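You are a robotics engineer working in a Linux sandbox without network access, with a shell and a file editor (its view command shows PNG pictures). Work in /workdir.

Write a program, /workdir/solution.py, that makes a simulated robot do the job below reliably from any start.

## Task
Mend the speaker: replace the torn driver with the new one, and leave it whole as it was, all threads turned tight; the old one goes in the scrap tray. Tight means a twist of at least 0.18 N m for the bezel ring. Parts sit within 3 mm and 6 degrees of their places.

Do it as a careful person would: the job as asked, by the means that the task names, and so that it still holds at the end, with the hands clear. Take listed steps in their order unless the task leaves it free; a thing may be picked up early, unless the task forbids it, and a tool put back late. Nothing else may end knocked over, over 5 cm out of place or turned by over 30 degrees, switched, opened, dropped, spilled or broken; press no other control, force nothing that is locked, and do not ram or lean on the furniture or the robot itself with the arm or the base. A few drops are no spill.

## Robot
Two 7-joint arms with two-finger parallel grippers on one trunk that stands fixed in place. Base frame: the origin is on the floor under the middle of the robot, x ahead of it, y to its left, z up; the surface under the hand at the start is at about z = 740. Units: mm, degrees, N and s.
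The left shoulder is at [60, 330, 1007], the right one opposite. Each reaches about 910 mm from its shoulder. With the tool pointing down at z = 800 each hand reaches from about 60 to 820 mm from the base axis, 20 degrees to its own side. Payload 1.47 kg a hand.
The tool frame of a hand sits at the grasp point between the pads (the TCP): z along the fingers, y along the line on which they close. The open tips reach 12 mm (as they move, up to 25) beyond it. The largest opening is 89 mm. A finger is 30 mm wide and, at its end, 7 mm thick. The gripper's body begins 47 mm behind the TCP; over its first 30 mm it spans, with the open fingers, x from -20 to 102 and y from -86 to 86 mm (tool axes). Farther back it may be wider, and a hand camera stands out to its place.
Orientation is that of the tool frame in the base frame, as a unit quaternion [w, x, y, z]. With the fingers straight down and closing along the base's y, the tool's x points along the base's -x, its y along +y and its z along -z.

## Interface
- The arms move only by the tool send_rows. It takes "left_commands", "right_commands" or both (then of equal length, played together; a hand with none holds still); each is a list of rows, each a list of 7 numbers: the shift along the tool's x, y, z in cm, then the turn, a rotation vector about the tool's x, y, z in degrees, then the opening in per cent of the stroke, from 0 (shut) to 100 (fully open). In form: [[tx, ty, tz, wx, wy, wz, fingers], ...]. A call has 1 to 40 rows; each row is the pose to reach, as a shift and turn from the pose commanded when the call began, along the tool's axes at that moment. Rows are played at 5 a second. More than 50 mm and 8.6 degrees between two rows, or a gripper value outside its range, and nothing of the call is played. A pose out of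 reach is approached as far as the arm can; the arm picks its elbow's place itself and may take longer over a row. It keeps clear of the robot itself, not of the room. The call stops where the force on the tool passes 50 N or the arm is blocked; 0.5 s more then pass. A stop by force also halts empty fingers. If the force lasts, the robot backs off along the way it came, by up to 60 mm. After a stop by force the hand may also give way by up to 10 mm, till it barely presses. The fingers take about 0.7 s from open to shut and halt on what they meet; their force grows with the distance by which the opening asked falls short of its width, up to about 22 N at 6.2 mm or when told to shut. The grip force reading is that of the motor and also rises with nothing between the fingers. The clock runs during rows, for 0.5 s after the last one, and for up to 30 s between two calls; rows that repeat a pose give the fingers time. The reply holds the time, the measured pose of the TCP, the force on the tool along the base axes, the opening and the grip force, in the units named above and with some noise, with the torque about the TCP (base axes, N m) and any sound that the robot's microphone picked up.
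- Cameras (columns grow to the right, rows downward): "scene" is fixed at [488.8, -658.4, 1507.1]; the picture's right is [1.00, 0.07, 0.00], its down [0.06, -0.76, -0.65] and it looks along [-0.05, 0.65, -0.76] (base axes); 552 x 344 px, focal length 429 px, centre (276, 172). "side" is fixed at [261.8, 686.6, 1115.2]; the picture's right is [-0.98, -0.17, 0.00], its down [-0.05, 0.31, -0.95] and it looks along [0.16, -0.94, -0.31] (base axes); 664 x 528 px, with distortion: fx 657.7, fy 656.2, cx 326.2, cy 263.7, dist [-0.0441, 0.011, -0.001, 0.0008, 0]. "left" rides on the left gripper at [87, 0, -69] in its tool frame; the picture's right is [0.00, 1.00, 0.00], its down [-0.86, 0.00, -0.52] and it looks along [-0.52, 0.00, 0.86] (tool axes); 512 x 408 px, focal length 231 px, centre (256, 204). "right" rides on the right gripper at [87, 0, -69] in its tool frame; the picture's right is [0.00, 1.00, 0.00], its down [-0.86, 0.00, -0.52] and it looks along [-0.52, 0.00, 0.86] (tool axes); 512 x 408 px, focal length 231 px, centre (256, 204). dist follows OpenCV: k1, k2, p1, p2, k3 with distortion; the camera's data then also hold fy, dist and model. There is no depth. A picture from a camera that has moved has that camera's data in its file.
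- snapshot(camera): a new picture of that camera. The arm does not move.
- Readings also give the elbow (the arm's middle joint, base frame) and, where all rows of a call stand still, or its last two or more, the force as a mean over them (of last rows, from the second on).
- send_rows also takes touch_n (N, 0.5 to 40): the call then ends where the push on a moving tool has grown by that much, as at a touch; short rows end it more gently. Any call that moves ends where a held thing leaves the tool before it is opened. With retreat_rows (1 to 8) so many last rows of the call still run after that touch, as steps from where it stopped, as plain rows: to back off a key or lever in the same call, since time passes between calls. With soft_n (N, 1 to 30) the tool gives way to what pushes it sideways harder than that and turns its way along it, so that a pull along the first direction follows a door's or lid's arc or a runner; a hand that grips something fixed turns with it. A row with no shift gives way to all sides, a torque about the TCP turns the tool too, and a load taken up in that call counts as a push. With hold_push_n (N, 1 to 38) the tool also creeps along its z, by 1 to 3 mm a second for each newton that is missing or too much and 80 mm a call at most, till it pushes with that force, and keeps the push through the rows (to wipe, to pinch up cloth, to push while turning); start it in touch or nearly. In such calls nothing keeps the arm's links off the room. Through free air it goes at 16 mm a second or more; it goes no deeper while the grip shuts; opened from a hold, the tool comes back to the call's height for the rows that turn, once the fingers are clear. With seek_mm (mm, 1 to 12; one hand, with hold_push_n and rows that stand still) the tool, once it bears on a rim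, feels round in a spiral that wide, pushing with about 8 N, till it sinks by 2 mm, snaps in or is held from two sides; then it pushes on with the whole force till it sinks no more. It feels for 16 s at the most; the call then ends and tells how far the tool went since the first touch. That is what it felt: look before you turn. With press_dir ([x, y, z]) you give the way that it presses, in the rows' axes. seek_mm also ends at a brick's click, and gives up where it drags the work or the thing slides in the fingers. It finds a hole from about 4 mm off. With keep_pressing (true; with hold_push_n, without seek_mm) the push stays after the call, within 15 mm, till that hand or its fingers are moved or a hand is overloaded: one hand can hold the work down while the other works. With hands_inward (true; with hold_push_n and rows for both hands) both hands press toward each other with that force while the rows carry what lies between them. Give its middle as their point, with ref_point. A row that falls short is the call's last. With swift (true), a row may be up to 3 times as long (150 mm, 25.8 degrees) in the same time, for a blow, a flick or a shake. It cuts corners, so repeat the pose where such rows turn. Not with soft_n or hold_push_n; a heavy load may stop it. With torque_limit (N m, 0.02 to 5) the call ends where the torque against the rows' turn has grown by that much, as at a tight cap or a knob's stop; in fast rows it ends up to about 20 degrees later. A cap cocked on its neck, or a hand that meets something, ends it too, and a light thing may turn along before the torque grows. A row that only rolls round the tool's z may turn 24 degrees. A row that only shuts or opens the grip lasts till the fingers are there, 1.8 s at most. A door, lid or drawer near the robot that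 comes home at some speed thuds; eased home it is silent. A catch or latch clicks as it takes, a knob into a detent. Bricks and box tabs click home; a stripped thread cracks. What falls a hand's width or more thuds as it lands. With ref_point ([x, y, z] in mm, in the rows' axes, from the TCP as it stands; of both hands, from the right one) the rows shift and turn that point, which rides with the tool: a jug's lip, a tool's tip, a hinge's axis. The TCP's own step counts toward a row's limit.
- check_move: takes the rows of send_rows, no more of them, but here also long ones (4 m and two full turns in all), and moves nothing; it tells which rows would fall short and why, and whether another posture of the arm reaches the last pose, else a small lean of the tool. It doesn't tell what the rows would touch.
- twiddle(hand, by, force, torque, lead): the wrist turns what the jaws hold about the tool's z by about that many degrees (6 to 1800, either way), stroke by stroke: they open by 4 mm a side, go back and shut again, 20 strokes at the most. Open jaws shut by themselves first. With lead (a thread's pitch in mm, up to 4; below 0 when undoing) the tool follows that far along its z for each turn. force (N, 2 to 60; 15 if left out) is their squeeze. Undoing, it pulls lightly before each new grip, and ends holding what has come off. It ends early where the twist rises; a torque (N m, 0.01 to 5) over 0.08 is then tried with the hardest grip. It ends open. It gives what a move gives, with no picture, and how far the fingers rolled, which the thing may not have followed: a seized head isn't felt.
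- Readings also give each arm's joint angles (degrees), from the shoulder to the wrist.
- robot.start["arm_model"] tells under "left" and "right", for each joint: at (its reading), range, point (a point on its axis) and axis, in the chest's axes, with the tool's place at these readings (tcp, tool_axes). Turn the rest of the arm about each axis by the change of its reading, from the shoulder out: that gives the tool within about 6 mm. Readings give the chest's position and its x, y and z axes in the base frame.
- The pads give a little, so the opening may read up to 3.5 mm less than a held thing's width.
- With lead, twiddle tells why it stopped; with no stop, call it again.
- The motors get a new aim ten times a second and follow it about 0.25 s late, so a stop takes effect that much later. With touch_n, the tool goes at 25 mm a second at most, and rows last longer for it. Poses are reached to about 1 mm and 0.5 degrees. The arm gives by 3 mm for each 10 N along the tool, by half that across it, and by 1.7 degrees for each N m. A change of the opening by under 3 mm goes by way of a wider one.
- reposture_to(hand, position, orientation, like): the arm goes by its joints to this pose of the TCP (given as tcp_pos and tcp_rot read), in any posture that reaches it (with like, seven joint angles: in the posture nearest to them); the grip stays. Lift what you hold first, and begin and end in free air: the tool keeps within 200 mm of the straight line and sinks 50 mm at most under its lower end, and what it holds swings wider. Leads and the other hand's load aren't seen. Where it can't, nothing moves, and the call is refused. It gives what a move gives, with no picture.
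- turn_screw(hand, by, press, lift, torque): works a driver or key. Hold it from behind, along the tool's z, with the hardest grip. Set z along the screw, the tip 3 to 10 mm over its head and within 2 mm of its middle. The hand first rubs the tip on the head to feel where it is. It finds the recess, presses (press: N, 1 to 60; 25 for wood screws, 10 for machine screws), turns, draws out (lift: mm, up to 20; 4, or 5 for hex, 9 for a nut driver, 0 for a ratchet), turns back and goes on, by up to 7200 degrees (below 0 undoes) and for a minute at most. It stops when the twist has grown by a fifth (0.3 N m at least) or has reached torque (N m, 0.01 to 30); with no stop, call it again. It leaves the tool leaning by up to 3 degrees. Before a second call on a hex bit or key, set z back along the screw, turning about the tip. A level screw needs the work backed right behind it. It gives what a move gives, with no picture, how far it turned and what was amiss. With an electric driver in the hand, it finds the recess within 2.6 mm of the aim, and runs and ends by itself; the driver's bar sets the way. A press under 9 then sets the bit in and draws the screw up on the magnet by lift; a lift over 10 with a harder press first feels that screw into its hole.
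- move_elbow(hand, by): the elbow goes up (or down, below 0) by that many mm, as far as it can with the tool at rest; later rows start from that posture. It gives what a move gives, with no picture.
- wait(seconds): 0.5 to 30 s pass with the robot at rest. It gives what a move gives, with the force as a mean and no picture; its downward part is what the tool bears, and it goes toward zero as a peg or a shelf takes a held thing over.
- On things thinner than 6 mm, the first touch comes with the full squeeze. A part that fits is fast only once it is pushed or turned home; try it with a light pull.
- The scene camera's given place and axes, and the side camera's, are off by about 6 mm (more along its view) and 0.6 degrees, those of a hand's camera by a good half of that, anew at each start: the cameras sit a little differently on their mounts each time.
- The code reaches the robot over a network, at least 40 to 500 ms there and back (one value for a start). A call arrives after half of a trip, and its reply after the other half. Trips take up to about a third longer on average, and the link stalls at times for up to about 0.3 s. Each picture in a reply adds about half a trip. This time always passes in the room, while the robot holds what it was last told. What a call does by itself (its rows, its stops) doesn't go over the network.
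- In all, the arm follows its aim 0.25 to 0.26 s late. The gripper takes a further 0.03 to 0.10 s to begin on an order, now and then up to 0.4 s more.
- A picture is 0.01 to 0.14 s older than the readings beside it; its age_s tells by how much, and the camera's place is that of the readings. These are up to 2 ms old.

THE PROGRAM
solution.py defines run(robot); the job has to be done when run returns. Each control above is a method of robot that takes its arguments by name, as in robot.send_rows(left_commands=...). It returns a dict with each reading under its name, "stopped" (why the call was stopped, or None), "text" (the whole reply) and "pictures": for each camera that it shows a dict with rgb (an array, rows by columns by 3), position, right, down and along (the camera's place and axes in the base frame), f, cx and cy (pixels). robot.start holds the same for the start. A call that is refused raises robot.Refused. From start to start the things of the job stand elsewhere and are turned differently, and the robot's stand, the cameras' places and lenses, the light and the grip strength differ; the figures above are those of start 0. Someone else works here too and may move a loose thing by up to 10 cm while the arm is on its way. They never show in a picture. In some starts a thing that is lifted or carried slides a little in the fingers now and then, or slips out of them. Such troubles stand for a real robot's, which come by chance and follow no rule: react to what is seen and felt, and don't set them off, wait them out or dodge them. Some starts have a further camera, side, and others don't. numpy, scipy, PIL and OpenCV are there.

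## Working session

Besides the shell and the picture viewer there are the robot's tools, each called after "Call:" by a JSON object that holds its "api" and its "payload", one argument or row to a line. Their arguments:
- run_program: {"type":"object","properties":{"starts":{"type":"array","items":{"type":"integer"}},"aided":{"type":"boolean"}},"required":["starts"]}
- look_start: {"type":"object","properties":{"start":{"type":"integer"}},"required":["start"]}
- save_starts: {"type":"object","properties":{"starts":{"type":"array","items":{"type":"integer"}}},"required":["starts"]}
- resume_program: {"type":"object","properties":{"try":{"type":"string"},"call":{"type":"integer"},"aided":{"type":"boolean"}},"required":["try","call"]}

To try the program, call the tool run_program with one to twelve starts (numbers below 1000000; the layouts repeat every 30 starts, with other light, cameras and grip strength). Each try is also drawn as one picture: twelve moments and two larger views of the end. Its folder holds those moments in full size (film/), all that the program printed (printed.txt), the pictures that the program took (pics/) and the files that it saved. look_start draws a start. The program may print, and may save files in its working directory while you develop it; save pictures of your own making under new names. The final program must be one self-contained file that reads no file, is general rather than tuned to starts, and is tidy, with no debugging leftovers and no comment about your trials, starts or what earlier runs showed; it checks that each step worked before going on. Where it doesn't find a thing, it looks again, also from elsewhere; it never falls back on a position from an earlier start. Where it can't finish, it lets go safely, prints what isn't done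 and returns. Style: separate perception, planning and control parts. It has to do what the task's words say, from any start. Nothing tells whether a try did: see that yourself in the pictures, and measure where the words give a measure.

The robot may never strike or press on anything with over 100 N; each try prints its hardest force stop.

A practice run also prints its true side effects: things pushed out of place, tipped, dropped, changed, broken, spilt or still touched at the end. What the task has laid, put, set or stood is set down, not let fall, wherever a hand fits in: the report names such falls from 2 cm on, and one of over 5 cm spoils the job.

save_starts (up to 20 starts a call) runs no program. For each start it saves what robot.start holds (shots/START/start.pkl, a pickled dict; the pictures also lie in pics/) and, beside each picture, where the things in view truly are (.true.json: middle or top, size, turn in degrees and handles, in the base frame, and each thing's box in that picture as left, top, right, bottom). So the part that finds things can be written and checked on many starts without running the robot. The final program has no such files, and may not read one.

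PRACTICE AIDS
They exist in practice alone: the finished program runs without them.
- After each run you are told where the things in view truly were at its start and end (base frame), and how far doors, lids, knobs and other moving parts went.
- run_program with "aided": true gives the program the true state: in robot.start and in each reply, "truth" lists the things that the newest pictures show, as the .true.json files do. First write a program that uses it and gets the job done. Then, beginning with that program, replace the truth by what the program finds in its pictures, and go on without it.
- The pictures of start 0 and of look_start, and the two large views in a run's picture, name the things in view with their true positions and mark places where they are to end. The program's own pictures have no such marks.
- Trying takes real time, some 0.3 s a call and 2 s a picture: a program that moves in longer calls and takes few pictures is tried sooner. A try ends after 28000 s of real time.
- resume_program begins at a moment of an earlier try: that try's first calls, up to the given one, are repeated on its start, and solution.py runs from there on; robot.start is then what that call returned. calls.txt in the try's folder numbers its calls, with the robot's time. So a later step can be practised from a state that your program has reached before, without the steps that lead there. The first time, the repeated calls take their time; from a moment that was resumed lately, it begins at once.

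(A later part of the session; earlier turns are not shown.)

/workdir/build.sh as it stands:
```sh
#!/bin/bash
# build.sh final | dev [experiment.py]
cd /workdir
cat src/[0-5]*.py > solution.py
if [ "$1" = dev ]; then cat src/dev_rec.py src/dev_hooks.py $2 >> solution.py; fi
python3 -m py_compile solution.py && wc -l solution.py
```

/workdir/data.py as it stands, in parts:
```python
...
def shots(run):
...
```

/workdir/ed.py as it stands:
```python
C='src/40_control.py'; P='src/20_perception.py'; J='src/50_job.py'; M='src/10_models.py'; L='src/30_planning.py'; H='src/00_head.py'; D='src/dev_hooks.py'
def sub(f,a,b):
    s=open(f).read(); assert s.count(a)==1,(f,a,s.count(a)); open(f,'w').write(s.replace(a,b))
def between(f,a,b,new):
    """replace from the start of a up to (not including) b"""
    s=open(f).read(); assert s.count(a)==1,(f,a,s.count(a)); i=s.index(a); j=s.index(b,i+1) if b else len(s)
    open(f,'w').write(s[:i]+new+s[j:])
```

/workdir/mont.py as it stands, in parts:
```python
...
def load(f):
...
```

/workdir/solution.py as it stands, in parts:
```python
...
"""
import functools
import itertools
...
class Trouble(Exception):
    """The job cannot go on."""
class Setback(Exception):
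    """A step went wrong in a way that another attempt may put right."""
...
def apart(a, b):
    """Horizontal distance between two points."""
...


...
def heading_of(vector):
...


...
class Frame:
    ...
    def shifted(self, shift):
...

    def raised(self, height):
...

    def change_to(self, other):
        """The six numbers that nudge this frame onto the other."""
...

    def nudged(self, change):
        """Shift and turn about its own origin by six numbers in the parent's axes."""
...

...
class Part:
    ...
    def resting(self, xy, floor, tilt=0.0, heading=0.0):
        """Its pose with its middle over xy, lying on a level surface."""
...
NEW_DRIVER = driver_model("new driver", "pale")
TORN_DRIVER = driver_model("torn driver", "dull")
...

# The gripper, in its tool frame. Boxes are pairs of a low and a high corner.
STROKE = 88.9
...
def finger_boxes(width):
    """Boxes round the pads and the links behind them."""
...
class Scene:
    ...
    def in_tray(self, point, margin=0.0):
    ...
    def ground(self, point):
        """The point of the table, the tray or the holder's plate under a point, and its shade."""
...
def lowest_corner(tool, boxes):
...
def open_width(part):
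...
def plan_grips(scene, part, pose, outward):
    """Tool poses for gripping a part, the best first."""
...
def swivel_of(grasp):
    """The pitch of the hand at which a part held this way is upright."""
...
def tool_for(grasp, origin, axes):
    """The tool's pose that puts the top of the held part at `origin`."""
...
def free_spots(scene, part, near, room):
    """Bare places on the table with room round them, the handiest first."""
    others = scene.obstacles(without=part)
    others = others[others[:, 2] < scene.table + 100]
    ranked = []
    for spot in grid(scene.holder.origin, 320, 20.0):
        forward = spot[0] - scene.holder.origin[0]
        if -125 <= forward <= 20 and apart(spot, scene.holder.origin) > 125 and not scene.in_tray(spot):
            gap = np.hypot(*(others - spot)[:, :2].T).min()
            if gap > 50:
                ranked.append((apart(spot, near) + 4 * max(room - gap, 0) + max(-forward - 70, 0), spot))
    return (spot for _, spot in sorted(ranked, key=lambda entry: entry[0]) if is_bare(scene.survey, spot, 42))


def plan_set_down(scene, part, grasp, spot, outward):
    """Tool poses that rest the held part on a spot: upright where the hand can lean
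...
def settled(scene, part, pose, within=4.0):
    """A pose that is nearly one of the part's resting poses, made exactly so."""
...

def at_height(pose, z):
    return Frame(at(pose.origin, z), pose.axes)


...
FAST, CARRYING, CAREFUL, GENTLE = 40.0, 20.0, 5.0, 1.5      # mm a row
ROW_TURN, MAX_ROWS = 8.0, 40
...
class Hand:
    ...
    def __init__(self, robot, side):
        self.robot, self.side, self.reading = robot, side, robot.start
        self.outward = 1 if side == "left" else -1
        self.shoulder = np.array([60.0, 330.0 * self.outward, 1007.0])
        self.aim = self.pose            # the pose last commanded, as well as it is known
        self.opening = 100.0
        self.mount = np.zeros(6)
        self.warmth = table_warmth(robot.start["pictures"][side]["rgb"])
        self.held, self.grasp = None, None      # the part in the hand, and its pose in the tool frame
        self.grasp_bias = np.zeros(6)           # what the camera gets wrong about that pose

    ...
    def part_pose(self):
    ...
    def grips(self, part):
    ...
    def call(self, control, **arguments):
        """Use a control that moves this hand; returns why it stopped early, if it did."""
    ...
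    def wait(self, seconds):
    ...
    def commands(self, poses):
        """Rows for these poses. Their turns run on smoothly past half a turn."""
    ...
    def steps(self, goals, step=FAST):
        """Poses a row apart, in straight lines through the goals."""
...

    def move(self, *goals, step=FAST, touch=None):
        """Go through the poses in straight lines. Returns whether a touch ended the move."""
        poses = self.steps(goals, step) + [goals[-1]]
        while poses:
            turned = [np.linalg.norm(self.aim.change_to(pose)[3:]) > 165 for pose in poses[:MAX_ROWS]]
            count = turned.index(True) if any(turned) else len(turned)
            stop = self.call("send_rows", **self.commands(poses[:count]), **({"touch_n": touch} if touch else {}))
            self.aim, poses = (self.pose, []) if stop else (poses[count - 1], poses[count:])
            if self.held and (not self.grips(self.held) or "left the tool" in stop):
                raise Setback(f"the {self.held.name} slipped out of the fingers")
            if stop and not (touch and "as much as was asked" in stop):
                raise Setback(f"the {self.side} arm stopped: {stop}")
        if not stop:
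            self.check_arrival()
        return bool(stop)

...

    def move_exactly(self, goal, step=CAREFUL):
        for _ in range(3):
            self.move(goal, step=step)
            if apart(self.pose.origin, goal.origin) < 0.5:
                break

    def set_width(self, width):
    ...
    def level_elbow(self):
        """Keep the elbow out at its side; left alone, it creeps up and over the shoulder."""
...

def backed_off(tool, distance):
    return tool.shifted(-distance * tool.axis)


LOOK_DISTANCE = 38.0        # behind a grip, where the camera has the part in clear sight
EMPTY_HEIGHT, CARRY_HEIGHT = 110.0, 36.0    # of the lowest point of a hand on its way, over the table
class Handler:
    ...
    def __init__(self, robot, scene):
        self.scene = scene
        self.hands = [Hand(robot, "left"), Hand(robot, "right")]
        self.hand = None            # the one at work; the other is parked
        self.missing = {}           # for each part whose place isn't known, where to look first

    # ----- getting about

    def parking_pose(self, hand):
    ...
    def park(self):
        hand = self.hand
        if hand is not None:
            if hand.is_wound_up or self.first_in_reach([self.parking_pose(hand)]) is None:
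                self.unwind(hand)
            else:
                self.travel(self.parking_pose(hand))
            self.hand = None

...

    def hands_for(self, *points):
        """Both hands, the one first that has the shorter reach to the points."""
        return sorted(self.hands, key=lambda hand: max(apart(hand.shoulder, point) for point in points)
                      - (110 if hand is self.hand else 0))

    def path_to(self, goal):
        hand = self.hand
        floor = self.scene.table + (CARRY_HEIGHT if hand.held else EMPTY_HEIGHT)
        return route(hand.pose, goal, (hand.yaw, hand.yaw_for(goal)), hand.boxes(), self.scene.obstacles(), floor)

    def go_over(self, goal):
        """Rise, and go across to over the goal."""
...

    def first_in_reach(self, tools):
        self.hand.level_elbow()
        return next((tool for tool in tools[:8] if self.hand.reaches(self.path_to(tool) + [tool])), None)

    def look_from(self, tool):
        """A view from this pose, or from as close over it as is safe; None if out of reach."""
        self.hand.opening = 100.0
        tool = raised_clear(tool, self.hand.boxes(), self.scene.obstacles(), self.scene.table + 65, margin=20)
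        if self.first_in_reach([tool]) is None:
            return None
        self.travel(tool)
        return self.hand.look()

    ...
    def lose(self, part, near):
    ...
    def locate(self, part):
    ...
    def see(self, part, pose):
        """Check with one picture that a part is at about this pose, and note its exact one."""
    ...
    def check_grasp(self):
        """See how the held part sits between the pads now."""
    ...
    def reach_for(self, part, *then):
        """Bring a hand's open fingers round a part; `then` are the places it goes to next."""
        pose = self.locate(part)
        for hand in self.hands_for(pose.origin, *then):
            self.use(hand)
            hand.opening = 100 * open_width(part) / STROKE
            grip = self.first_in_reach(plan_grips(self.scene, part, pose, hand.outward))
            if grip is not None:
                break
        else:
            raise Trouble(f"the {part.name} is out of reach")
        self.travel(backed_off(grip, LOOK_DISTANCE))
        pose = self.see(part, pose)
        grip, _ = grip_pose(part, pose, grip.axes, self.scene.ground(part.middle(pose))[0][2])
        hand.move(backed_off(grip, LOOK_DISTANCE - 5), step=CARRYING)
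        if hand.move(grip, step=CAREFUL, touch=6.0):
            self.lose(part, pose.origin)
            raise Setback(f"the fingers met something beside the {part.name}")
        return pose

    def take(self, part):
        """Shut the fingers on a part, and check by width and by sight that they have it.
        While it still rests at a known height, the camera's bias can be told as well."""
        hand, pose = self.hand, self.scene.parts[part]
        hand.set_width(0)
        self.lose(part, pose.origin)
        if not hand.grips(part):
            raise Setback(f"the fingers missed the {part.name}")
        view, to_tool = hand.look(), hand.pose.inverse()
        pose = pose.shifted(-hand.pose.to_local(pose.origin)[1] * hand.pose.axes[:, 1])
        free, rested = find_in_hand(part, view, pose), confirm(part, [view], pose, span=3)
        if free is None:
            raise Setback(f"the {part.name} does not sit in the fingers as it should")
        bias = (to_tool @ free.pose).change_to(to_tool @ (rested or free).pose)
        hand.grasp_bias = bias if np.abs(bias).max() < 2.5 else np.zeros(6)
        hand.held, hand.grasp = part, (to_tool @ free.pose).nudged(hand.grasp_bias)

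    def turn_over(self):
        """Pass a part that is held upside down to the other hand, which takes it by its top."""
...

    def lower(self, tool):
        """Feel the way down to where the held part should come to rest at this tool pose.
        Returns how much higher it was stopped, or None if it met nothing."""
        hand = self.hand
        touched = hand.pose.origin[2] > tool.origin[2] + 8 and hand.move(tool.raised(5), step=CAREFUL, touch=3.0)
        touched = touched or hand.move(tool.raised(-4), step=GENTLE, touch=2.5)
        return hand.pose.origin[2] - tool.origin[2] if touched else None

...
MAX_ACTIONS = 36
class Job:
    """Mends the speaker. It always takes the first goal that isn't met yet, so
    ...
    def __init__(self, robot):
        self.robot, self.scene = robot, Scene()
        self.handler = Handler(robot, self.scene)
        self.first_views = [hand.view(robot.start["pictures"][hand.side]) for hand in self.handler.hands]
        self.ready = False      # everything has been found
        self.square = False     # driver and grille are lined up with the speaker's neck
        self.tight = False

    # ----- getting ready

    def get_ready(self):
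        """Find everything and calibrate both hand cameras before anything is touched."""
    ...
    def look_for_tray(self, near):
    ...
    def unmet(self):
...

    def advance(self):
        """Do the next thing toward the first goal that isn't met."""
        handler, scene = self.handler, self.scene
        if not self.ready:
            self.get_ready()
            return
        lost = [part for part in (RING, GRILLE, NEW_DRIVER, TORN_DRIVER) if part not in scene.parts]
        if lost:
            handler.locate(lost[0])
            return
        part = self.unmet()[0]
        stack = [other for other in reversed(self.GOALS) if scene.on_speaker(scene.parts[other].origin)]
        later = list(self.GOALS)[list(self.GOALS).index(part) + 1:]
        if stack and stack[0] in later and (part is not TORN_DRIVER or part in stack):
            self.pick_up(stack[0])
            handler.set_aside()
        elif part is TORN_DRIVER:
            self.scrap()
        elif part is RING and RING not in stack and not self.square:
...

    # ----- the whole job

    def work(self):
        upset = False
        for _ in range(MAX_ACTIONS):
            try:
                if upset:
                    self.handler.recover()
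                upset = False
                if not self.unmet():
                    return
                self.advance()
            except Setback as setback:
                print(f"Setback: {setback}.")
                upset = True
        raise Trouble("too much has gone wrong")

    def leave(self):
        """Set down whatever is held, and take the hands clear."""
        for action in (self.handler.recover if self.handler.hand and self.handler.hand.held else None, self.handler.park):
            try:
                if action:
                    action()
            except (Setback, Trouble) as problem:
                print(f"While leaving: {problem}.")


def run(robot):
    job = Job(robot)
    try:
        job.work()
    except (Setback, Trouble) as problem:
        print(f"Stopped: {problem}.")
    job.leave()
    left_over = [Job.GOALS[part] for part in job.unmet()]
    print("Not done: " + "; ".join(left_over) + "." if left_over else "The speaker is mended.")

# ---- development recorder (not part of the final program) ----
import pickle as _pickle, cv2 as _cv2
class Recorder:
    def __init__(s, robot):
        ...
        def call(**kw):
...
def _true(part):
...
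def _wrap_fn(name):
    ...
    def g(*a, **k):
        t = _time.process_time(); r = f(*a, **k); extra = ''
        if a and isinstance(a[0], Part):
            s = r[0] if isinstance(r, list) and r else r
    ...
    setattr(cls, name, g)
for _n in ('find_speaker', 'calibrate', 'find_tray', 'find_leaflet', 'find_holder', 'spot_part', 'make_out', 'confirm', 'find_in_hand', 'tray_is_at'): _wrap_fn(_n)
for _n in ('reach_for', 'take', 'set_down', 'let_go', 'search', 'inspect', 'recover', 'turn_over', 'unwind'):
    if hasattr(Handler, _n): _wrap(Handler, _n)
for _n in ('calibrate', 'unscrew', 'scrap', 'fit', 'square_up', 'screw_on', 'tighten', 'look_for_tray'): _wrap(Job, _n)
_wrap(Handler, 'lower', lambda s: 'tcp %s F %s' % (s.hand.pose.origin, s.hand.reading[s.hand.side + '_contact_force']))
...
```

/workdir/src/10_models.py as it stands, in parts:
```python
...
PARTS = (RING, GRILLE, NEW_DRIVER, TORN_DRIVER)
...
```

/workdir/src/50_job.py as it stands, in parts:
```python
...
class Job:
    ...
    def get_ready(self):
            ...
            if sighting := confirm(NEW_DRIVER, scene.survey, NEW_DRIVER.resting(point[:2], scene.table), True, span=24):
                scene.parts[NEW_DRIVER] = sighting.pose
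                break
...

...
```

```bash
cd /workdir && sed -n '/^\[91 /,/^\[108 /p' runs/018_start24/log.txt | cut -c1-200; sed -n '86,104p' runs/018_start24/calls.txt | cut -c1-260; python3 - <<'E'
import pickle
S=pickle.load(open('/workdir/runs/018_start24/shots.pkl','rb'))
for s in S:
    if 85<s['n']<110: print(s['n'],s['state']['left_tcp_pos'],s['state']['left_joint angles'],s['state']['left_elbow'])
E
```

```text
[91 249s]     find_in_hand S(F([409.6  90.1 831.9] t0.4 h104) e0.91 s0.77) grille mid [409.6  90.  827.9] TRUE [410.0, 90.0, 828.0] t0 0.6s
[91 249s]     confirm S(F([409.5  90.  832. ] t0.3 h85) e0.88 s0.77) grille mid [409.5  90.  828. ] TRUE [410.0, 90.0, 828.0] t0 0.1s
[91 249s] set_down [289.8 290.2 740.2]
[95 257s]     find_in_hand S(F([290.9 291.5 784.8] t1.2 h115) e0.88 s0.69) grille mid [290.9 291.4 780.8] TRUE [290.0, 291.0, 781.0] t0 0.7s
[95 257s]     check_grasp -> True grasp [-0.4  0.1 17.7] sw 0.2 w 48.0
[96 259s]   !! lower Setback('the left arm fell short')
[96 259s] recover
[98 262s]     find_in_hand S(F([291.  291.3 782.2] t1.3 h118) e0.91 s0.69) grille mid [291.1 291.3 778.2] TRUE [291.0, 291.0, 779.0] t0 0.7s
[98 262s]     check_grasp -> True grasp [-0.4 -0.  17.6] sw 0.2 w 48.0
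[98 262s] set_down [289.8 290.2 740.2]
[100 264s]    CHECK left  (row 3: the arm would meet the robot's body; short by 35.0 mm and 0.0 degrees; another pos
[101 264s]    CHECK left  (row 4: the arm would meet the robot's body; short by 35.0 mm and 0.0 degrees; another pos
[102 264s]    CHECK left  (row 4: the arm would meet the robot's body; short by 36.0 mm and 0.0 degrees; another pos
[103 264s]    CHECK left  (row 5: the arm would meet the robot's body; short by 34.0 mm and 0.0 degrees; another pos
[104 264s]    CHECK left  (row 5: the arm would meet the robot's body; short by 36.0 mm and 0.0 degrees; another pos
[105 264s]    CHECK left  (row 6: the arm would meet the robot's body; short by 36.0 mm and 0.0 degrees; another pos
[106 264s]    CHECK left  (row 7: the arm would meet the robot's body; short by 36.0 mm and 0.0 degrees; another pos
[107 264s]    CHECK left  (row 8: the arm would meet the robot's body; short by 35.0 mm and 0.0 degrees; another pos
[107 264s] set_down [309.8 390.2 740.2]
[112 271s]     find_in_hand S(F([309.5 389.7 783.6] t0.6 h160) e0.94 s0.69) grille mid [309.6 389.7 779.6] TRUE [309.0, 390.0, 780.0] t0 0.6s
[112 271s]     check_grasp -> True grasp [ 0.1 -0.2 17.6] sw 0.2 w 48.0
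[114 276s]     lower F([309.8 390.5 766. ] t179.8 h-160) -> -0.72 tcp [310.1 390.3 765.3] F [0.3, -0.1, 0.2]
[114 276s] let_go F([309.8 390.2 748.2] t0.0 h0)
[117 280s]     confirm S(F([309.9 390.1 747.9] t0.1 h-32) e1.00 s0.92) grille mid [309.9 390.1 743.9] TRUE [310.0, 390.0, 744.0] t0 0.1s
[117 280s] scrap
[117 280s] look_for_tray [424.4 264.1 740.2]
[122 286s]     find_tray F([424.  263.3 740.2] t0.0 h0)  0.0s
[122 286s] reach_for torn driver [424.  263.3 740.2]
[126 291s]     confirm S(F([410.2  90.  823.8] t0.1 h65) e0.89 s0.85) torn driver mid [410.2  90.  809.8] TRUE [410.0, 90.0, 810.0] t0 0.1s
[128 295s] take torn driver
[130 297s]     find_in_hand S(F([410.1  90.6 823.1] t0.5 h173) e0.77 s0.95) torn driver mid [410.2  90.6 809.1] TRUE [410.0, 90.0, 810.0] t0 0.8s
[130 297s]     confirm S(F([409.7  90.5 823.5] t0.3 h119) e0.79 s0.95) torn driver mid [409.8  90.4 809.5] TRUE [410.0, 90.0, 810.0] t0 0.1s
[130 297s] set_down [424.  263.3 744.2] fn
[134 304s]     tray_is_at True  0.0s
[135 304s]     find_in_hand S(F([424.8 263.5 807.4] t0.6 h79) e0.91 s0.89) torn driver mid [424.7 263.3 793.4] TRUE [424.0, 263.0, 794.0] t1 0.8s
[135 304s]     check_grasp -> True grasp [-1.  -0.3 17.5] sw 0.0 w 47.8
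[137 310s]     lower F([423.  263.4 789.9] t179.7 h-160) -> -0.77 tcp [424.1 263.  789.1] F [0.5, -1.0, 0.0]
[137 310s] let_go F([424.  263.3 772.2] t0.0 h0)
[140 313s]     confirm S(F([424.7 263.1 771.9] t0.1 h151) e0.94 s0.64) torn driver mid [424.7 263.1 757.9] TRUE [425.0, 263.0, 758.0] t0 0.1s
[140 313s] reach_for new driver [409.8  90.2 740.2]
[145 320s]     confirm S(F([320.4 -69.2 768.1] t0.2 h173) e0.91 s0.97) new driver mid [320.4 -69.2 754.1] TRUE [320.0, -69.0, 754.0] t0 0.1s
[147 324s] take new driver
[149 325s]     find_in_hand S(F([320.5 -69.6 767.7] t0.7 h110) e0.94 s0.92) new driver mid [320.5 -69.8 753.7] TRUE [320.0, -69.0, 754.0] t0 0.9s
[149 325s]     confirm S(F([320.1 -69.8 768.1] t0.4 h120) e0.95 s0.91) new driver mid [320.1 -69.9 754.1] TRUE [320.0, -69.0, 754.0] t0 0.1s
[149 325s] fit new driver
[152 332s]     find_in_hand S(F([410.4  89.6 860.7] t0.4 h-47) e0.91 s0.96) new driver mid [410.4  89.7 846.7] TRUE [411.0, 90.0, 847.0] t1 0.8s
[152 332s]     check_grasp -> True grasp [-0.2  0.4 16.5] sw -0.6 w 47.1
[157 341s]     lower F([409.6  89.5 840.7] t179.1 h72) -> -0.24 tcp [409.3  90.1 840.5] F [-1.6, -0.7, 0.1]
[158 341s]     find_in_hand S(F([410.1  90.4 823.3] t0.7 h-167) e0.79 s0.98) new driver mid [410.3  90.4 809.3] TRUE [410.0, 90.0, 810.0] t0 0.8s
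[158 341s]     check_grasp -> True grasp [-0.7 -0.2 17.2] sw 0.3 w 47.1
[158 341s] let_go F([410.1  90.4 824.2] t0.0 h0)
[161 345s]     confirm S(F([409.6  90.2 824. ] t0.2 h107) e0.92 s0.96) new driver mid [409.6  90.2 810. ] TRUE [410.0, 90.0, 810.0] t0 0.1s
[161 345s] reach_for grille [409.8  90.2 740.2]
[165 351s]     confirm S(F([309.9 390.2 747.9] t0.2 h-49) e1.00 s0.92) grille mid [309.8 390.2 743.9] TRUE [310.0, 390.0, 744.0] t0 0.1s
[167 355s] take grille
[169 357s]     find_in_hand S(F([309.6 391.2 747.6] t0.5 h108) e0.95 s0.70) grille mid [309.6 391.2 743.6] TRUE [309.0, 391.0, 744.0] t0 0.8s
[169 357s]     confirm S(F([309.4 391.2 747.9] t0.3 h-131) e0.92 s0.70) grille mid [309.4 391.2 743.9] TRUE [309.0, 391.0, 744.0] t0 0.1s
[169 357s] fit grille
[171 367s] FORCED DROP grille [409.7  90.  865.6]
[171 367s]   !! fit Setback('forced drop of the grille')
[171 367s] recover
[174 373s] search grille [409.7  90.  865.6]
[174 373s] inspect grille [409.8  90.2 832.2]
[183 382s]     make_out None grille TRUE [343.0, 186.0, 744.0] t180 2.2s
[188 391s]     spot_part [S(F([343.2 184.9 740.2] t179.9 h57) e0.96 s0.87) S(F([599.1  88.7 740.3] t179.8 h-20) e0.54 s0.75) S(F([628.4 228.5 740.3] t179.9 h23) e0.38 s0.76)] grille mid [343.2 184.9 7
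[188 391s] inspect grille [343.2 184.9 744.2]
[203 412s]     make_out S(F([343.3 186.  740.7] t179.8 h172) e0.88 s0.88) grille mid [343.3 186.  744.7] TRUE [343.0, 186.0, 744.0] t180 2.6s
[203 412s] reach_for grille [409.8  90.2 740.2]
[209 424s]     confirm S(F([343.5 186.  740.1] t179.9 h-85) e0.74 s0.83) grille mid [343.5 186.  744.1] TRUE [343.0, 186.0, 744.0] t180 0.1s
[211 427s] take grille
[213 429s]     find_in_hand S(F([344.2 186.1 739.9] t179.3 h-88) e0.53 s0.65) grille mid [344.2 186.1 743.9] TRUE [343.0, 186.0, 744.0] t180 4.4s
[213 429s]     confirm None grille TRUE [343.0, 186.0, 744.0] t180 0.1s
[213 429s] turn_over
[225 462s]     find_in_hand S(F([369.3 -15.3 946.4] t1.9 h-143) e0.96 s0.65) grille mid [369.4 -15.3 942.4] TRUE [370.0, -15.0, 942.0] t1 0.6s
[225 462s]     check_grasp -> True grasp [ 0.  -0.3 15.2] sw 1.0 w 48.1
[225 462s] fit grille
[227 469s] FORCED DROP grille [410.6  91.2 862.8]
[227 469s]   !! fit Setback('forced drop of the grille')
[227 469s] recover
[230 476s] search grille [410.6  91.2 862.9]
[230 476s] inspect grille [409.8  90.2 832.2]
[243 496s]     make_out None grille TRUE [374.0, -91.0, 744.0] t0 2.4s
[247 504s]     spot_part [S(F([376.3 -91.2 748.2] t0.2 h-119) e1.00 s0.92) S(F([598.6  89.2 740.3] t179.9 h-47) e0.60 s0.74) S(F([627.7 229.4 740.3] t180.0 h-38) e0.34 s0.75)] grille mid [376.3 -91.2 
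[247 504s] inspect grille [376.3 -91.2 744.2]
[263 530s]     make_out S(F([374.  -90.3 748.7] t1.2 h140) e0.94 s0.92) grille mid [374.1 -90.4 744.7] TRUE [374.0, -91.0, 744.0] t0 0.4s
[263 530s] reach_for grille [409.8  90.2 740.2]
[269 539s]     confirm S(F([374.1 -90.7 748.3] t0.3 h152) e0.97 s0.91) grille mid [374.2 -90.7 744.3] TRUE [374.0, -91.0, 744.0] t0 0.1s
[271 543s] take grille
[273 545s]     find_in_hand S(F([374.  -91.1 748.5] t0.5 h161) e0.90 s0.69) grille mid [374.1 -91.1 744.5] TRUE [374.0, -91.0, 744.0] t0 0.7s
[273 545s]     confirm S(F([374.1 -91.1 748.5] t0.6 h157) e0.90 s0.69) grille mid [374.1 -91.1 744.5] TRUE [374.0, -91.0, 744.0] t0 0.1s
[273 545s] fit grille
[276 552s]     find_in_hand S(F([409.6  90.5 848.4] t0.9 h-75) e0.94 s0.76) grille mid [409.6  90.6 844.4] TRUE [410.0, 91.0, 844.0] t1 0.7s
[276 552s]     check_grasp -> True grasp [ 0.  -0.4 16.2] sw 0.0 w 47.9
[279 557s]     lower F([410.   90.7 848.4] t179.5 h-113) -> 0.88 tcp [410.7  91.1 849.3] F [-0.5, 0.0, 1.4]
[280 557s]     find_in_hand S(F([410.5  90.6 832.9] t0.2 h8) e0.90 s0.77) grille mid [410.5  90.6 828.9] TRUE [411.0, 91.0, 828.0] t1 0.7s
[280 557s]     check_grasp -> True grasp [-0.1 -0.4 16.4] sw -0.2 w 47.9
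[280 557s] let_go F([410.6  90.6 832.2] t0.0 h0)
[283 561s]     confirm S(F([410.7  91.1 832.6] t0.1 h-129) e0.93 s0.83) grille mid [410.7  91.2 828.6] TRUE [411.0, 91.0, 828.0] t0 0.1s
[283 561s] square_up
[294 587s]     confirm S(F([409.5  90.1 832.1] t0.3 h36) e0.91 s0.83) grille mid [409.5  90.1 828.1] TRUE [410.0, 90.0, 828.0] t0 0.1s
[294 587s] reach_for bezel ring [409.8  90.2 740.2]
[298 591s]     confirm S(F([289.8 168.9 768.9] t0.5 h-178) e0.95 s1.00) bezel ring mid [289.9 168.9 753.9] TRUE [290.0, 169.0, 755.0] t0 0.1s
[300 595s] take bezel ring
[302 596s]     find_in_hand S(F([289.7 169.3 769. ] t0.9 h179) e0.92 s0.83) bezel ring mid [289.9 169.3 754. ] TRUE [289.0, 169.0, 755.0] t0 0.9s
[302 596s]     confirm S(F([289.7 169.3 769. ] t0.9 h-180) e0.92 s0.83) bezel ring mid [289.9 169.3 754. ] TRUE [289.0, 169.0, 755.0] t0 0.1s
[302 596s] screw_on
[305 603s]     find_in_hand S(F([411.   90.6 876. ] t0.2 h-172) e0.88 s0.83) bezel ring mid [411.1  90.6 861. ] TRUE [410.0, 90.0, 862.0] t1 0.8s
[305 603s]     check_grasp -> True grasp [-0.6 -0.1 -1. ] sw 0.5 w 56.9
[309 612s]     find_in_hand S(F([409.1  89.4 844.2] t0.4 h-7) e0.82 s0.83) bezel ring mid [409.   89.4 829.2] TRUE [409.0, 89.0, 830.0] t1 0.9s
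[309 612s]     check_grasp -> True grasp [-0.1  0.1 -1.1] sw 0.3 w 56.9
[315 620s]     find_in_hand S(F([410.3  90.4 840.3] t0.6 h-164) e0.86 s0.83) bezel ring mid [410.4  90.5 825.3] TRUE [410.0, 90.0, 826.0] t0 0.9s
[315 620s]     check_grasp -> True grasp [-0.1  0.2 -1.3] sw 1.0 w 56.9
[315 620s] tighten F([409.8  90.2 841.2] t0.0 h0)
[320 687s]     twiddle ->  tcp [410.1  89.4 835.7] rolled 980.0
[321 710s]    STOP twiddle the twist at the wrist rose to the torque asked for [410.1, 90.3, 835.9]
[321 710s]     twiddle -> the twist at the wrist rose to the torque asked for tcp [410.1  90.3 835.9] rolled 106.0
[322 711s] inspect bezel ring [409.8  90.2 835.2]
[333 724s]     make_out S(F([409.9  90.  834.9] t0.3 h-25) e0.93 s1.00) bezel ring mid [409.8  90.  819.9] TRUE [410.0, 90.0, 820.0] t0 2.4s
86 243.6 s send_rows
87 243.8 s snapshot
88 245.4 s send_rows
89 247.7 s send_rows
90 249.2 s send_rows
91 249.4 s snapshot
92 250.7 s check_move
93 252.1 s send_rows
94 257.1 s send_rows
95 257.3 s snapshot
96 259.3 s send_rows
97 262.0 s wait
98 262.2 s snapshot
99 264.2 s move_elbow
100 264.4 s check_move
101 264.7 s check_move
102 265.0 s check_move
103 265.2 s check_move
104 265.5 s check_move
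87 [410.3, 89.5, 882.9] [-51.1, 51.7, 97.8, 129.3, -55.1, 72.4, -84.7] [241.8, 471.5, 1192.2]
91 [410.0, 90.1, 849.7] [-49.7, 53.5, 92.9, 131.4, -59.4, 68.5, -83.2] [250.6, 475.1, 1182.8]
95 [290.4, 291.3, 802.6] [-105.1, 94.3, 101.6, 167.7, -79.4, 96.4, -97.1] [32.6, 626.8, 994.7]
98 [290.5, 291.2, 799.9] [-105.2, 94.2, 100.9, 167.8, -80.1, 96.2, -97.1] [32.6, 626.8, 994.7]
```

```bash
cd /workdir && python3 - <<'E'
from ed import *
between(C,'    def move(self, *goals','    def move_exactly','''    def play(self, poses, touch=None):
        """Send the poses as rows, in as few calls as may be. Returns why they stopped early, if they did."""
        stop = ""
        while poses and not stop:
            turned = [np.linalg.norm(self.aim.change_to(pose)[3:]) > 165 for pose in poses[:MAX_ROWS]]
            count = turned.index(True) if any(turned) else len(turned)
            stop = self.call("send_rows", **self.commands(poses[:count]), **({"touch_n": touch} if touch else {}))
            self.aim, poses = self.pose if stop else poses[count - 1], poses[count:]
            if self.held and (not self.grips(self.held) or "left the tool" in stop):
                raise Setback(f"the {self.held.name} slipped out of the fingers")
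        return stop

    def move(self, *goals, step=FAST, touch=None):
        """Go through the poses in straight lines, and back if the arm falls short.
        Returns whether a touch ended the move."""
        start = self.aim
        stop = self.play(self.steps(goals, step) + [goals[-1]], touch)
        if stop and not (touch and "as much as was asked" in stop):
            raise Setback(f"the {self.side} arm stopped: {stop}")
        miss = self.aim.change_to(self.pose)
        if np.linalg.norm(miss[:3]) > 8 or np.linalg.norm(miss[3:]) > 4:
            self.aim = self.pose
            self.play(self.steps([*goals[-2::-1], start], min(step, CARRYING)))
            self.aim = self.pose
            raise Setback(f"the {self.side} arm fell short")
        self.aim = self.aim.nudged(0.4 * miss)      # the rest of a small miss is the joints' stick and slip
        return bool(stop)

''')
sub(C,'''        self.missing = {}           # for each part whose place isn't known, where to look first
''','''        self.missing = {}           # for each part whose place isn't known, where to look first
        self.in_vain = []           # tool poses tried since a part was last taken or let go
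''')
between(C,'    def hands_for','    def path_to','''    def hands_for(self, *points):
        """Both hands, the one first that reaches the points with more ease."""
        def effort(hand):
            reaches = [apart(hand.shoulder, point) for point in points]
            return max(reaches) + 20 * max(TOO_CLOSE - min(reaches), 0) - (110 if hand is self.hand else 0)

        return sorted(self.hands, key=effort)

''')
between(C,'    def first_in_reach','    def look_from','''    def in_reach(self, *tools):
        """Whether the hand can travel to the first pose and go on through the others."""
        self.hand.level_elbow()
        return self.hand.reaches(self.path_to(tools[0]) + list(tools))

    def choose(self, tools, approach=0.0):
        """The first of the tool poses that is in reach from so far behind it, and
        unlike those tried in vain."""
        fresh = [tool for tool in tools if not any(is_like(tool, other) for other in self.in_vain)]
        for tool in fresh[:8]:
            if self.in_reach(backed_off(tool, approach), tool):
                self.in_vain.append(tool)
                return tool
        return None

''')
sub(C,'if hand.is_wound_up or self.first_in_reach([self.parking_pose(hand)]) is None:','if hand.is_wound_up or not self.in_reach(self.parking_pose(hand)):')
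sub(C,'        if self.first_in_reach([tool]) is None:\n','        if not self.in_reach(tool):\n')
sub(C,'grip = self.first_in_reach(plan_grips(self.scene, part, pose, hand.outward))','grip = self.choose(plan_grips(self.scene, part, pose, hand.outward), LOOK_DISTANCE)')
sub(C,'''def backed_off(tool, distance):
    return tool.shifted(-distance * tool.axis)


''','')
sub(L,'def at_height(','''def is_like(tool, other):
    change = tool.change_to(other)
    return np.linalg.norm(change[:3]) < 15 and np.linalg.norm(change[3:]) < 25


def backed_off(tool, distance):
    return tool.shifted(-distance * tool.axis)


def at_height(''')
sub(C,'''        hand.held, hand.grasp = part, (to_tool @ free.pose).nudged(hand.grasp_bias)
''','''        hand.held, hand.grasp = part, (to_tool @ free.pose).nudged(hand.grasp_bias)
        self.in_vain.clear()
''')
between(C,'    def lower(self',None,'''    def lower(self, tool, beyond=4.0):
        """Feel the way down to where the held part should come to rest at this tool pose,
        and so far beyond. Returns how much higher than that the hand stopped."""
        hand = self.hand
        if hand.pose.origin[2] < tool.origin[2] + 8 or not hand.move(tool.raised(5), step=CAREFUL, touch=3.0):
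            hand.move(tool.raised(-beyond), step=GENTLE, touch=2.5)
        return hand.pose.origin[2] - tool.origin[2]

    def let_go(self, pose):
        """Open the fingers from a part that rests at about this pose, back off and look at it."""
        hand, part = self.hand, self.hand.held
        hand.held, self.scene.parts[part] = None, pose
        self.in_vain.clear()
        hand.set_width(open_width(part))
        hand.move(backed_off(hand.aim, LOOK_DISTANCE), step=10.0)
        return self.see(part, pose)

    def set_down(self, spot, check_place=lambda view: None):
        """Rest the held part on level ground. Returns False if the place won't do."""
        hand, part = self.hand, self.hand.held
        tool = self.choose(plan_set_down(self.scene, part, hand.grasp, spot, hand.outward))
        if tool is None:
            return False
        self.go_over(tool)
        check_place(hand)
        grasp_known = self.check_grasp()
        pose = hand.part_pose
        pose = part.resting(spot[:2], spot[2], pose.tilt, heading_of(pose.axis))
        tool = tool_for(hand.grasp, pose.origin, tool.axes)
        height = self.lower(tool, max(4.0, lowest_corner(tool, finger_boxes(hand.width)) - spot[2]))
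        if height > 4 and grasp_known and self.check_grasp() and hand.part_pose.origin[2] > pose.origin[2] + 4:
            return False
        self.let_go(settled(self.scene, part, pose, within=15))
        return True

    def set_aside(self):
        """Stand the held part on a free place near the speaker."""
        hand = self.hand
        near = self.scene.holder.origin + [-60.0, 100.0 * hand.outward, 0.0]
        room = 85 if abs(swivel_of(hand.grasp)) < 15 else 130
        refused = []
        for spot in free_spots(self.scene, hand.held, near, room):
            if all(apart(spot, other) > 60 for other in refused):
                if self.set_down(spot):
                    return
                refused.append(spot)
        raise Trouble(f"there is no free place for the {hand.held.name}")

    def give_up_hold(self):
        """The last resort: feel straight down till the held part rests, and open the fingers."""
        hand = self.hand
        self.lower(at_height(hand.pose, self.scene.table + 10))
        self.lose(hand.held, hand.pose.origin)
        hand.held = None
        hand.set_width(hand.width + 15)

    def recover(self):
        """After a setback, get back to an empty, open hand clear of the work.
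        Returns whether a part has fallen."""
        hand = self.hand
        if hand is None:
            return False
        hand.wait(2.0)
        fallen = hand.held is not None and not hand.grips(hand.held)
        if fallen:
            self.lose(hand.held, hand.pose.origin)
            hand.held = None
        if hand.held:
            self.check_grasp()
            self.set_aside()
        elif hand.pose.origin[2] < self.scene.table + 200:
            hand.set_width(max(hand.width + 14, 62))
            with contextlib.suppress(Setback):
                hand.move(backed_off(hand.aim, 30), step=CAREFUL, touch=10.0)
        return fallen
''')
sub(H,'import functools','import contextlib\nimport functools')
sub(C,'''self.shoulder = np.array([60.0, 330.0 * self.outward, 1007.0])''','''self.shoulder = SHOULDER * [1, self.outward, 1]''')
sub(M,'# The gripper, in its tool frame.','''SHOULDER = np.array([60.0, 330.0, 1007.0])      # the left one
TOO_CLOSE = 275.0           # to a shoulder, for its arm to reach down to the table

# The gripper, in its tool frame.''')
sub(L,'''        if -125 <= forward <= 20 and apart(spot, scene.holder.origin) > 125 and not scene.in_tray(spot):
''','''        handy = -125 <= forward <= 20 and apart(np.abs(spot), SHOULDER) > TOO_CLOSE + 25
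        if handy and apart(spot, scene.holder.origin) > 125 and not scene.in_tray(spot):
''')
# job
sub(J,'''        self.tight = False

''','''        self.shaken = False     # something has fallen since the top of the speaker was last seen
        self.tight = False
        self.looked_over = False

''')
sub(J,'scene.parts[NEW_DRIVER] = sighting.pose','scene.parts[NEW_DRIVER] = settled(scene, NEW_DRIVER, sighting.pose)')
between(J,'    def advance(self)','        part = self.unmet()[0]','''    def advance(self):
        """Do the next thing: get ready, find what is lost, work on a goal or look the work over."""
        lost = [part for part in PARTS if part not in self.scene.parts]
        if not self.ready:
            self.get_ready()
        elif lost:
            self.handler.locate(lost[0])
        elif self.unmet():
            self.work_toward(self.unmet()[0])
        else:
            self.look_over()

    def work_toward(self, part):
        """Take the next step toward a part's goal, first clearing what lies in its way."""
        handler, scene = self.handler, self.scene
''')
sub(J,'        part = self.unmet()[0]\n','')
sub(J,'''        if stack and stack[0] in later and''','''        if stack and self.shaken:
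            self.shaken = self.square = False
            handler.lose(stack[0], scene.holder.origin)
        elif stack and stack[0] in later and''')
sub(J,'''    # ----- the whole job
''','''    def look_over(self):
        """See that the torn driver still lies in the tray."""
        handler, scene = self.handler, self.scene
        scene.tray = self.look_for_tray(scene.tray.origin)
        self.looked_over = True
        handler.see(TORN_DRIVER, scene.parts[TORN_DRIVER])

    # ----- the whole job
''')
between(J,'    def work(self)',None,'''    def work(self):
        upset = False
        for _ in range(MAX_ACTIONS):
            try:
                if upset:
                    self.shaken |= self.handler.recover()
                upset = False
                if self.looked_over and not self.unmet():
                    return
                self.advance()
            except Setback as setback:
                print(f"Setback: {setback}.")
                upset = True
        raise Trouble("too much has gone wrong")

    def leave(self):
        """Set down whatever is held, and take the hands clear."""
        handler = self.handler
        for release in (handler.recover, handler.give_up_hold):
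            if handler.hand and handler.hand.held:
                attempt(release)
        attempt(handler.park)


def attempt(action):
    try:
        action()
    except (Setback, Trouble) as problem:
        print(f"Stopped: {problem}.")


def run(robot):
    job = Job(robot)
    attempt(job.work)
    job.leave()
    left_over = [Job.GOALS[part] for part in job.unmet()]
    print("Not done: " + "; ".join(left_over) + "." if left_over else "The speaker is mended.")
''')
sub(D,"'tighten', 'look_for_tray')","'tighten', 'look_for_tray', 'look_over')")
sub(D,"for _n in ('find_speaker',","for _n in ('identify', 'find_speaker',")
sub(D,"        if a and isinstance(a[0], Part):","        if name == 'identify': extra = a[1].name + ' ' + _true(a[1])\n        if a and isinstance(a[0], Part):")
E
grep -n "first_in_reach" src/*.py; sed -i 's/_SEED=0/_SEED=1/' e4.py; ./build.sh dev e4.py; python3 -m pyflakes solution.py 2>/dev/null | head
```

```text
1925 solution.py
```

Call:
{"api": "run_program", "payload": {
  "starts": [20,22,25,26,27,28,29,1,3],
  "aided": true
}}

```text
start 20: the program ran to its end; ended at 479 s after 221 calls; force stops 0; side effects: none; picture: runs/019_start20/film.png
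truly, at the start (base frame, mm): driver middle [434.0, -192.0, 754.0], turned -161.0 degrees; round grille middle [410.0, -60.0, 828.0], turned -90.0 degrees; bezel ring middle [410.0, -60.0, 820.0], turned -90.0 degrees; torn driver middle [410.0, -60.0, 810.0], turned -90.0 degrees; can scrap top [354.0, 127.0, 744.0], turned -63.0 degrees; scrap tray middle [354.0, 127.0, 752.0], turned -63.0 degrees; leaflet middle [668.0, -129.0, 873.0], turned -96.0 degrees
truly, at the end (base frame, mm): driver middle [410.0, -60.0, 810.0], turned -160.0 degrees; round grille middle [410.0, -60.0, 828.0], turned -91.0 degrees; bezel ring middle [410.0, -60.0, 820.0], turned -130.0 degrees; torn driver middle [355.0, 127.0, 758.0], turned -90.0 degrees; can scrap top [354.0, 127.0, 744.0], turned -63.0 degrees; spider ring middle [320.0, -600.0, 746.0], turned -90.0 degrees; woofer cone middle [480.0, -650.0, 755.0], turned -90.0 degrees; voice coil middle [310.0, -720.0, 769.0], turned -90.0 degrees
The speaker is mended.

start 22: the program ran to its end; ended at 552 s after 250 calls; force stops 0; side effects: none; picture: runs/019_start22/film.png
truly, at the start (base frame, mm): driver middle [394.0, -199.0, 754.0], turned 17.0 degrees; round grille middle [510.0, -10.0, 828.0], turned -90.0 degrees; bezel ring middle [510.0, -10.0, 820.0], turned -90.0 degrees; torn driver middle [510.0, -10.0, 810.0], turned -90.0 degrees; can scrap top [487.0, 190.0, 744.0], turned -59.0 degrees; scrap tray middle [487.0, 190.0, 752.0], turned -59.0 degrees
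truly, at the end (base frame, mm): driver middle [510.0, -10.0, 810.0], turned 17.0 degrees; round grille middle [509.0, -9.0, 828.0], turned -91.0 degrees; bezel ring middle [510.0, -10.0, 820.0], turned -119.0 degrees; torn driver middle [487.0, 189.0, 758.0], turned -90.0 degrees; can scrap top [487.0, 190.0, 744.0], turned -59.0 degrees; spider ring middle [420.0, -550.0, 746.0], turned -90.0 degrees; voice coil middle [410.0, -670.0, 769.0], turned -90.0 degrees; woofer cone middle [580.0, -600.0, 755.0], turned -90.0 degrees; scrap tray middle [487.0, 190.0, 752.0], turned -59.0 degrees
Setback: forced drop of the bezel ring.
The speaker is mended.

start 25: the program ran to its end; ended at 830 s after 330 calls; force stops 0; side effects: can ring on the floor; picture: runs/019_start25/film.png
truly, at the start (base frame, mm): driver middle [506.0, -248.0, 754.0], turned 119.0 degrees; round grille middle [560.0, -110.0, 828.0], turned -90.0 degrees; bezel ring middle [560.0, -110.0, 820.0], turned -90.0 degrees; torn driver middle [560.0, -110.0, 810.0], turned -90.0 degrees; can scrap top [493.0, 86.0, 744.0], turned -106.0 degrees; scrap tray middle [493.0, 86.0, 752.0], turned -106.0 degrees; leaflet middle [844.0, -45.0, 873.0], turned -76.0 degrees
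truly, at the end (base frame, mm): driver middle [506.0, -248.0, 754.0], turned 119.0 degrees; round grille middle [-30.0, -172.0, 50.0], turned 63.0 degrees; bezel ring middle [-114.0, -286.0, 30.0], turned -141.0 degrees; torn driver middle [560.0, -110.0, 810.0], turned -90.0 degrees; spider ring middle [470.0, -650.0, 746.0], turned -90.0 degrees
Setback: the bezel ring slipped out of the fingers.
Setback: the bezel ring did not come off.
Setback: forced drop of the bezel ring.
Stopped: the bezel ring is nowhere to be seen.
Not done: put the torn driver in the scrap tray; fit the new driver; screw the bezel ring on tight.

start 26: the program ran to its end; ended at 771 s after 313 calls; force stops 0; side effects: none; picture: runs/019_start26/film.png
truly, at the start (base frame, mm): driver middle [355.0, -161.0, 754.0], turned -80.0 degrees; round grille middle [410.0, -10.0, 828.0], turned -90.0 degrees; bezel ring middle [410.0, -10.0, 820.0], turned -90.0 degrees; torn driver middle [410.0, -10.0, 810.0], turned -90.0 degrees; can scrap top [353.0, 198.0, 744.0], turned -66.0 degrees; scrap tray middle [353.0, 198.0, 752.0], turned -66.0 degrees; leaflet middle [666.0, 45.0, 873.0], turned -102.0 degrees
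truly, at the end (base frame, mm): driver middle [410.0, -10.0, 810.0], turned -80.0 degrees; round grille middle [410.0, -10.0, 828.0], turned -63.0 degrees; bezel ring middle [410.0, -10.0, 820.0], turned 15.0 degrees; torn driver middle [352.0, 199.0, 758.0], turned -90.0 degrees; can scrap top [353.0, 198.0, 744.0], turned -66.0 degrees; spider ring middle [320.0, -550.0, 746.0], turned -90.0 degrees; woofer cone middle [480.0, -600.0, 755.0], turned -90.0 degrees; voice coil middle [310.0, -670.0, 769.0], turned -90.0 degrees; scrap tray middle [353.0, 198.0, 752.0], turned -66.0 degrees
Setback: forced drop of the bezel ring.
Setback: forced drop of the grille.
The speaker is mended.

start 27: the program ran to its end; ended at 598 s after 281 calls; force stops 0; side effects: none; picture: runs/019_start27/film.png
truly, at the start (base frame, mm): driver middle [539.0, -91.0, 754.0], turned 174.0 degrees; round grille middle [460.0, -10.0, 828.0], turned -90.0 degrees; bezel ring middle [460.0, -10.0, 820.0], turned -90.0 degrees; torn driver middle [460.0, -10.0, 810.0], turned -90.0 degrees; can scrap top [364.0, 175.0, 744.0], turned -97.0 degrees; scrap tray middle [364.0, 175.0, 752.0], turned -97.0 degrees; leaflet middle [751.0, 72.0, 873.0], turned -77.0 degrees
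truly, at the end (base frame, mm): driver middle [459.0, -10.0, 810.0], turned 174.0 degrees; round grille middle [460.0, -10.0, 828.0], turned 125.0 degrees; bezel ring middle [460.0, -10.0, 820.0], turned -121.0 degrees; torn driver middle [364.0, 174.0, 758.0], turned -90.0 degrees; can scrap top [364.0, 175.0, 744.0], turned -97.0 degrees; spider ring middle [370.0, -550.0, 746.0], turned -90.0 degrees; woofer cone middle [530.0, -600.0, 755.0], turned -90.0 degrees; voice coil middle [360.0, -670.0, 769.0], turned -90.0 degrees; scrap tray middle [364.0, 175.0, 752.0], turned -97.0 degrees
Setback: forced drop of the grille.
Setback: forced drop of the grille.
The speaker is mended.

start 28: the program ran to its end; ended at 912 s after 560 calls; force stops 0; side effects: can grille on the floor; picture: runs/019_start28/film.png
truly, at the start (base frame, mm): driver middle [363.0, 0.0, 754.0], turned 105.0 degrees; round grille middle [460.0, -60.0, 828.0], turned -90.0 degrees; bezel ring middle [460.0, -60.0, 820.0], turned -90.0 degrees; torn driver middle [460.0, -60.0, 810.0], turned -90.0 degrees; can scrap top [426.0, 219.0, 744.0], turned -95.0 degrees; leaflet middle [633.0, -40.0, 873.0], turned -89.0 degrees; scrap tray middle [426.0, 219.0, 752.0], turned -95.0 degrees
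truly, at the end (base frame, mm): driver middle [460.0, -61.0, 810.0], turned 104.0 degrees; round grille middle [-216.0, -1439.0, 4.0], turned -86.0 degrees; bezel ring middle [379.0, -200.0, 755.0], turned -95.0 degrees; torn driver middle [427.0, 218.0, 758.0], turned -90.0 degrees; can scrap top [426.0, 219.0, 744.0], turned -95.0 degrees; spider ring middle [370.0, -600.0, 746.0], turned -90.0 degrees; scrap tray middle [426.0, 219.0, 752.0], turned -95.0 degrees; woofer cone middle [530.0, -650.0, 755.0], turned -90.0 degrees; voice coil middle [360.0, -720.0, 769.0], turned -90.0 degrees
Setback: forced drop of the grille.
Setback: the grille is not where it was.
Setback: the grille is not where it was.
Setback: the left arm fell short.
Setback: the grille is not where it was.
Setback: the grille is not where it was.
Setback: the grille is not where it was.
Stopped: the grille is out of reach.
Not done: put the grille back; screw the bezel ring on tight.

start 29: the program ran to its end; ended at 676 s after 354 calls; force stops 0; side effects: none; picture: runs/019_start29/film.png
truly, at the start (base frame, mm): driver middle [489.0, -94.0, 754.0], turned 101.0 degrees; round grille middle [410.0, -110.0, 828.0], turned -90.0 degrees; bezel ring middle [410.0, -110.0, 820.0], turned -90.0 degrees; torn driver middle [410.0, -110.0, 810.0], turned -90.0 degrees; can scrap top [348.0, 72.0, 744.0], turned -120.0 degrees; scrap tray middle [348.0, 72.0, 752.0], turned -120.0 degrees; leaflet middle [643.0, -71.0, 873.0], turned -94.0 degrees
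truly, at the end (base frame, mm): driver middle [489.0, -94.0, 754.0], turned 101.0 degrees; round grille middle [410.0, -110.0, 828.0], turned -90.0 degrees; bezel ring middle [410.0, -110.0, 826.0], turned -28.0 degrees; torn driver middle [410.0, -110.0, 810.0], turned -90.0 degrees; can scrap top [348.0, 72.0, 744.0], turned -120.0 degrees; scrap tray middle [348.0, 72.0, 752.0], turned -120.0 degrees
Setback: forced drop of the bezel ring.
Setback: the right arm fell short.
Setback: the right arm fell short.
Setback: the right arm fell short.
Setback: the right arm fell short.
Setback: the right arm fell short.
Setback: the right arm fell short.
Setback: the right arm fell short.
Setback: the right arm fell short.
Setback: the right arm fell short.
Setback: the right arm fell short.
Setback: the right arm fell short.
Setback: the right arm fell short.
Setback: the right arm fell short.
Setback: the right arm fell short.
Setback: the right arm fell short.
Setback: the right arm fell short.
Setback: the right arm fell short.
Setback: the right arm fell short.
Setback: the right arm fell short.
Setback: the right arm fell short.
Setback: the right arm fell short.
Setback: the right arm fell short.
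Setback: the right arm fell short.
Setback: the right arm fell short.
Setback: the right arm fell short.
Setback: the right arm fell short.
Setback: the right arm fell short.
Setback: the right arm fell short.
Setback: the right arm fell short.
Setback: the right arm fell short.
Setback: the right arm fell short.
Setback: the right arm fell short.
Setback: the right arm fell short.
Setback: the right arm fell short.
Stopped: too much has gone wrong.
Stopped: the right arm fell short.
Not done: put the torn driver in the scrap tray; fit the new driver; screw the bezel ring on tight.

start 1: the program ran to its end; ended at 801 s after 321 calls; force stops 0; side effects: none; picture: runs/019_start1/film.png
truly, at the start (base frame, mm): driver middle [391.0, -256.0, 754.0], turned -47.0 degrees; round grille middle [460.0, -60.0, 828.0], turned -90.0 degrees; bezel ring middle [460.0, -60.0, 820.0], turned -90.0 degrees; torn driver middle [460.0, -60.0, 810.0], turned -90.0 degrees; can scrap top [347.0, 73.0, 744.0], turned -92.0 degrees; scrap tray middle [347.0, 73.0, 752.0], turned -92.0 degrees; leaflet middle [638.0, -132.0, 873.0], turned -83.0 degrees
truly, at the end (base frame, mm): driver middle [460.0, -60.0, 810.0], turned -48.0 degrees; round grille middle [459.0, -60.0, 828.0], turned -90.0 degrees; bezel ring middle [460.0, -60.0, 820.0], turned -115.0 degrees; torn driver middle [348.0, 72.0, 758.0], turned -90.0 degrees; can scrap top [347.0, 73.0, 744.0], turned -92.0 degrees; spider ring middle [370.0, -600.0, 746.0], turned -90.0 degrees; woofer cone middle [530.0, -650.0, 755.0], turned -90.0 degrees; voice coil middle [360.0, -720.0, 769.0], turned -90.0 degrees
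Setback: forced drop of the new driver.
Setback: the bezel ring would not pass over the grille.
The speaker is mended.

start 3: the program ran to its end; ended at 923 s after 465 calls; force stops 0; side effects: none; picture: runs/019_start3/film.png
truly, at the start (base frame, mm): driver middle [324.0, -27.0, 754.0], turned 122.0 degrees; round grille middle [410.0, 90.0, 828.0], turned -90.0 degrees; bezel ring middle [410.0, 90.0, 820.0], turned -90.0 degrees; torn driver middle [410.0, 90.0, 810.0], turned -90.0 degrees; can scrap top [306.0, 324.0, 744.0], turned -86.0 degrees; leaflet middle [675.0, 178.0, 873.0], turned -84.0 degrees; scrap tray middle [306.0, 324.0, 752.0], turned -86.0 degrees
truly, at the end (base frame, mm): driver middle [409.0, 91.0, 810.0], turned 121.0 degrees; round grille middle [410.0, 91.0, 828.0], turned -90.0 degrees; bezel ring middle [410.0, 90.0, 820.0], turned -49.0 degrees; torn driver middle [306.0, 324.0, 758.0], turned -90.0 degrees; can scrap top [306.0, 324.0, 744.0], turned -86.0 degrees; woofer cone middle [480.0, -500.0, 755.0], turned -90.0 degrees; spider ring middle [320.0, -450.0, 746.0], turned -90.0 degrees; voice coil middle [310.0, -570.0, 769.0], turned -90.0 degrees; scrap tray middle [306.0, 324.0, 752.0], turned -86.0 degrees; woofer frame middle [417.0, -740.0, 782.0], turned -90.0 degrees
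Setback: forced drop of the bezel ring.
Setback: forced drop of the torn driver.
The speaker is mended.
```

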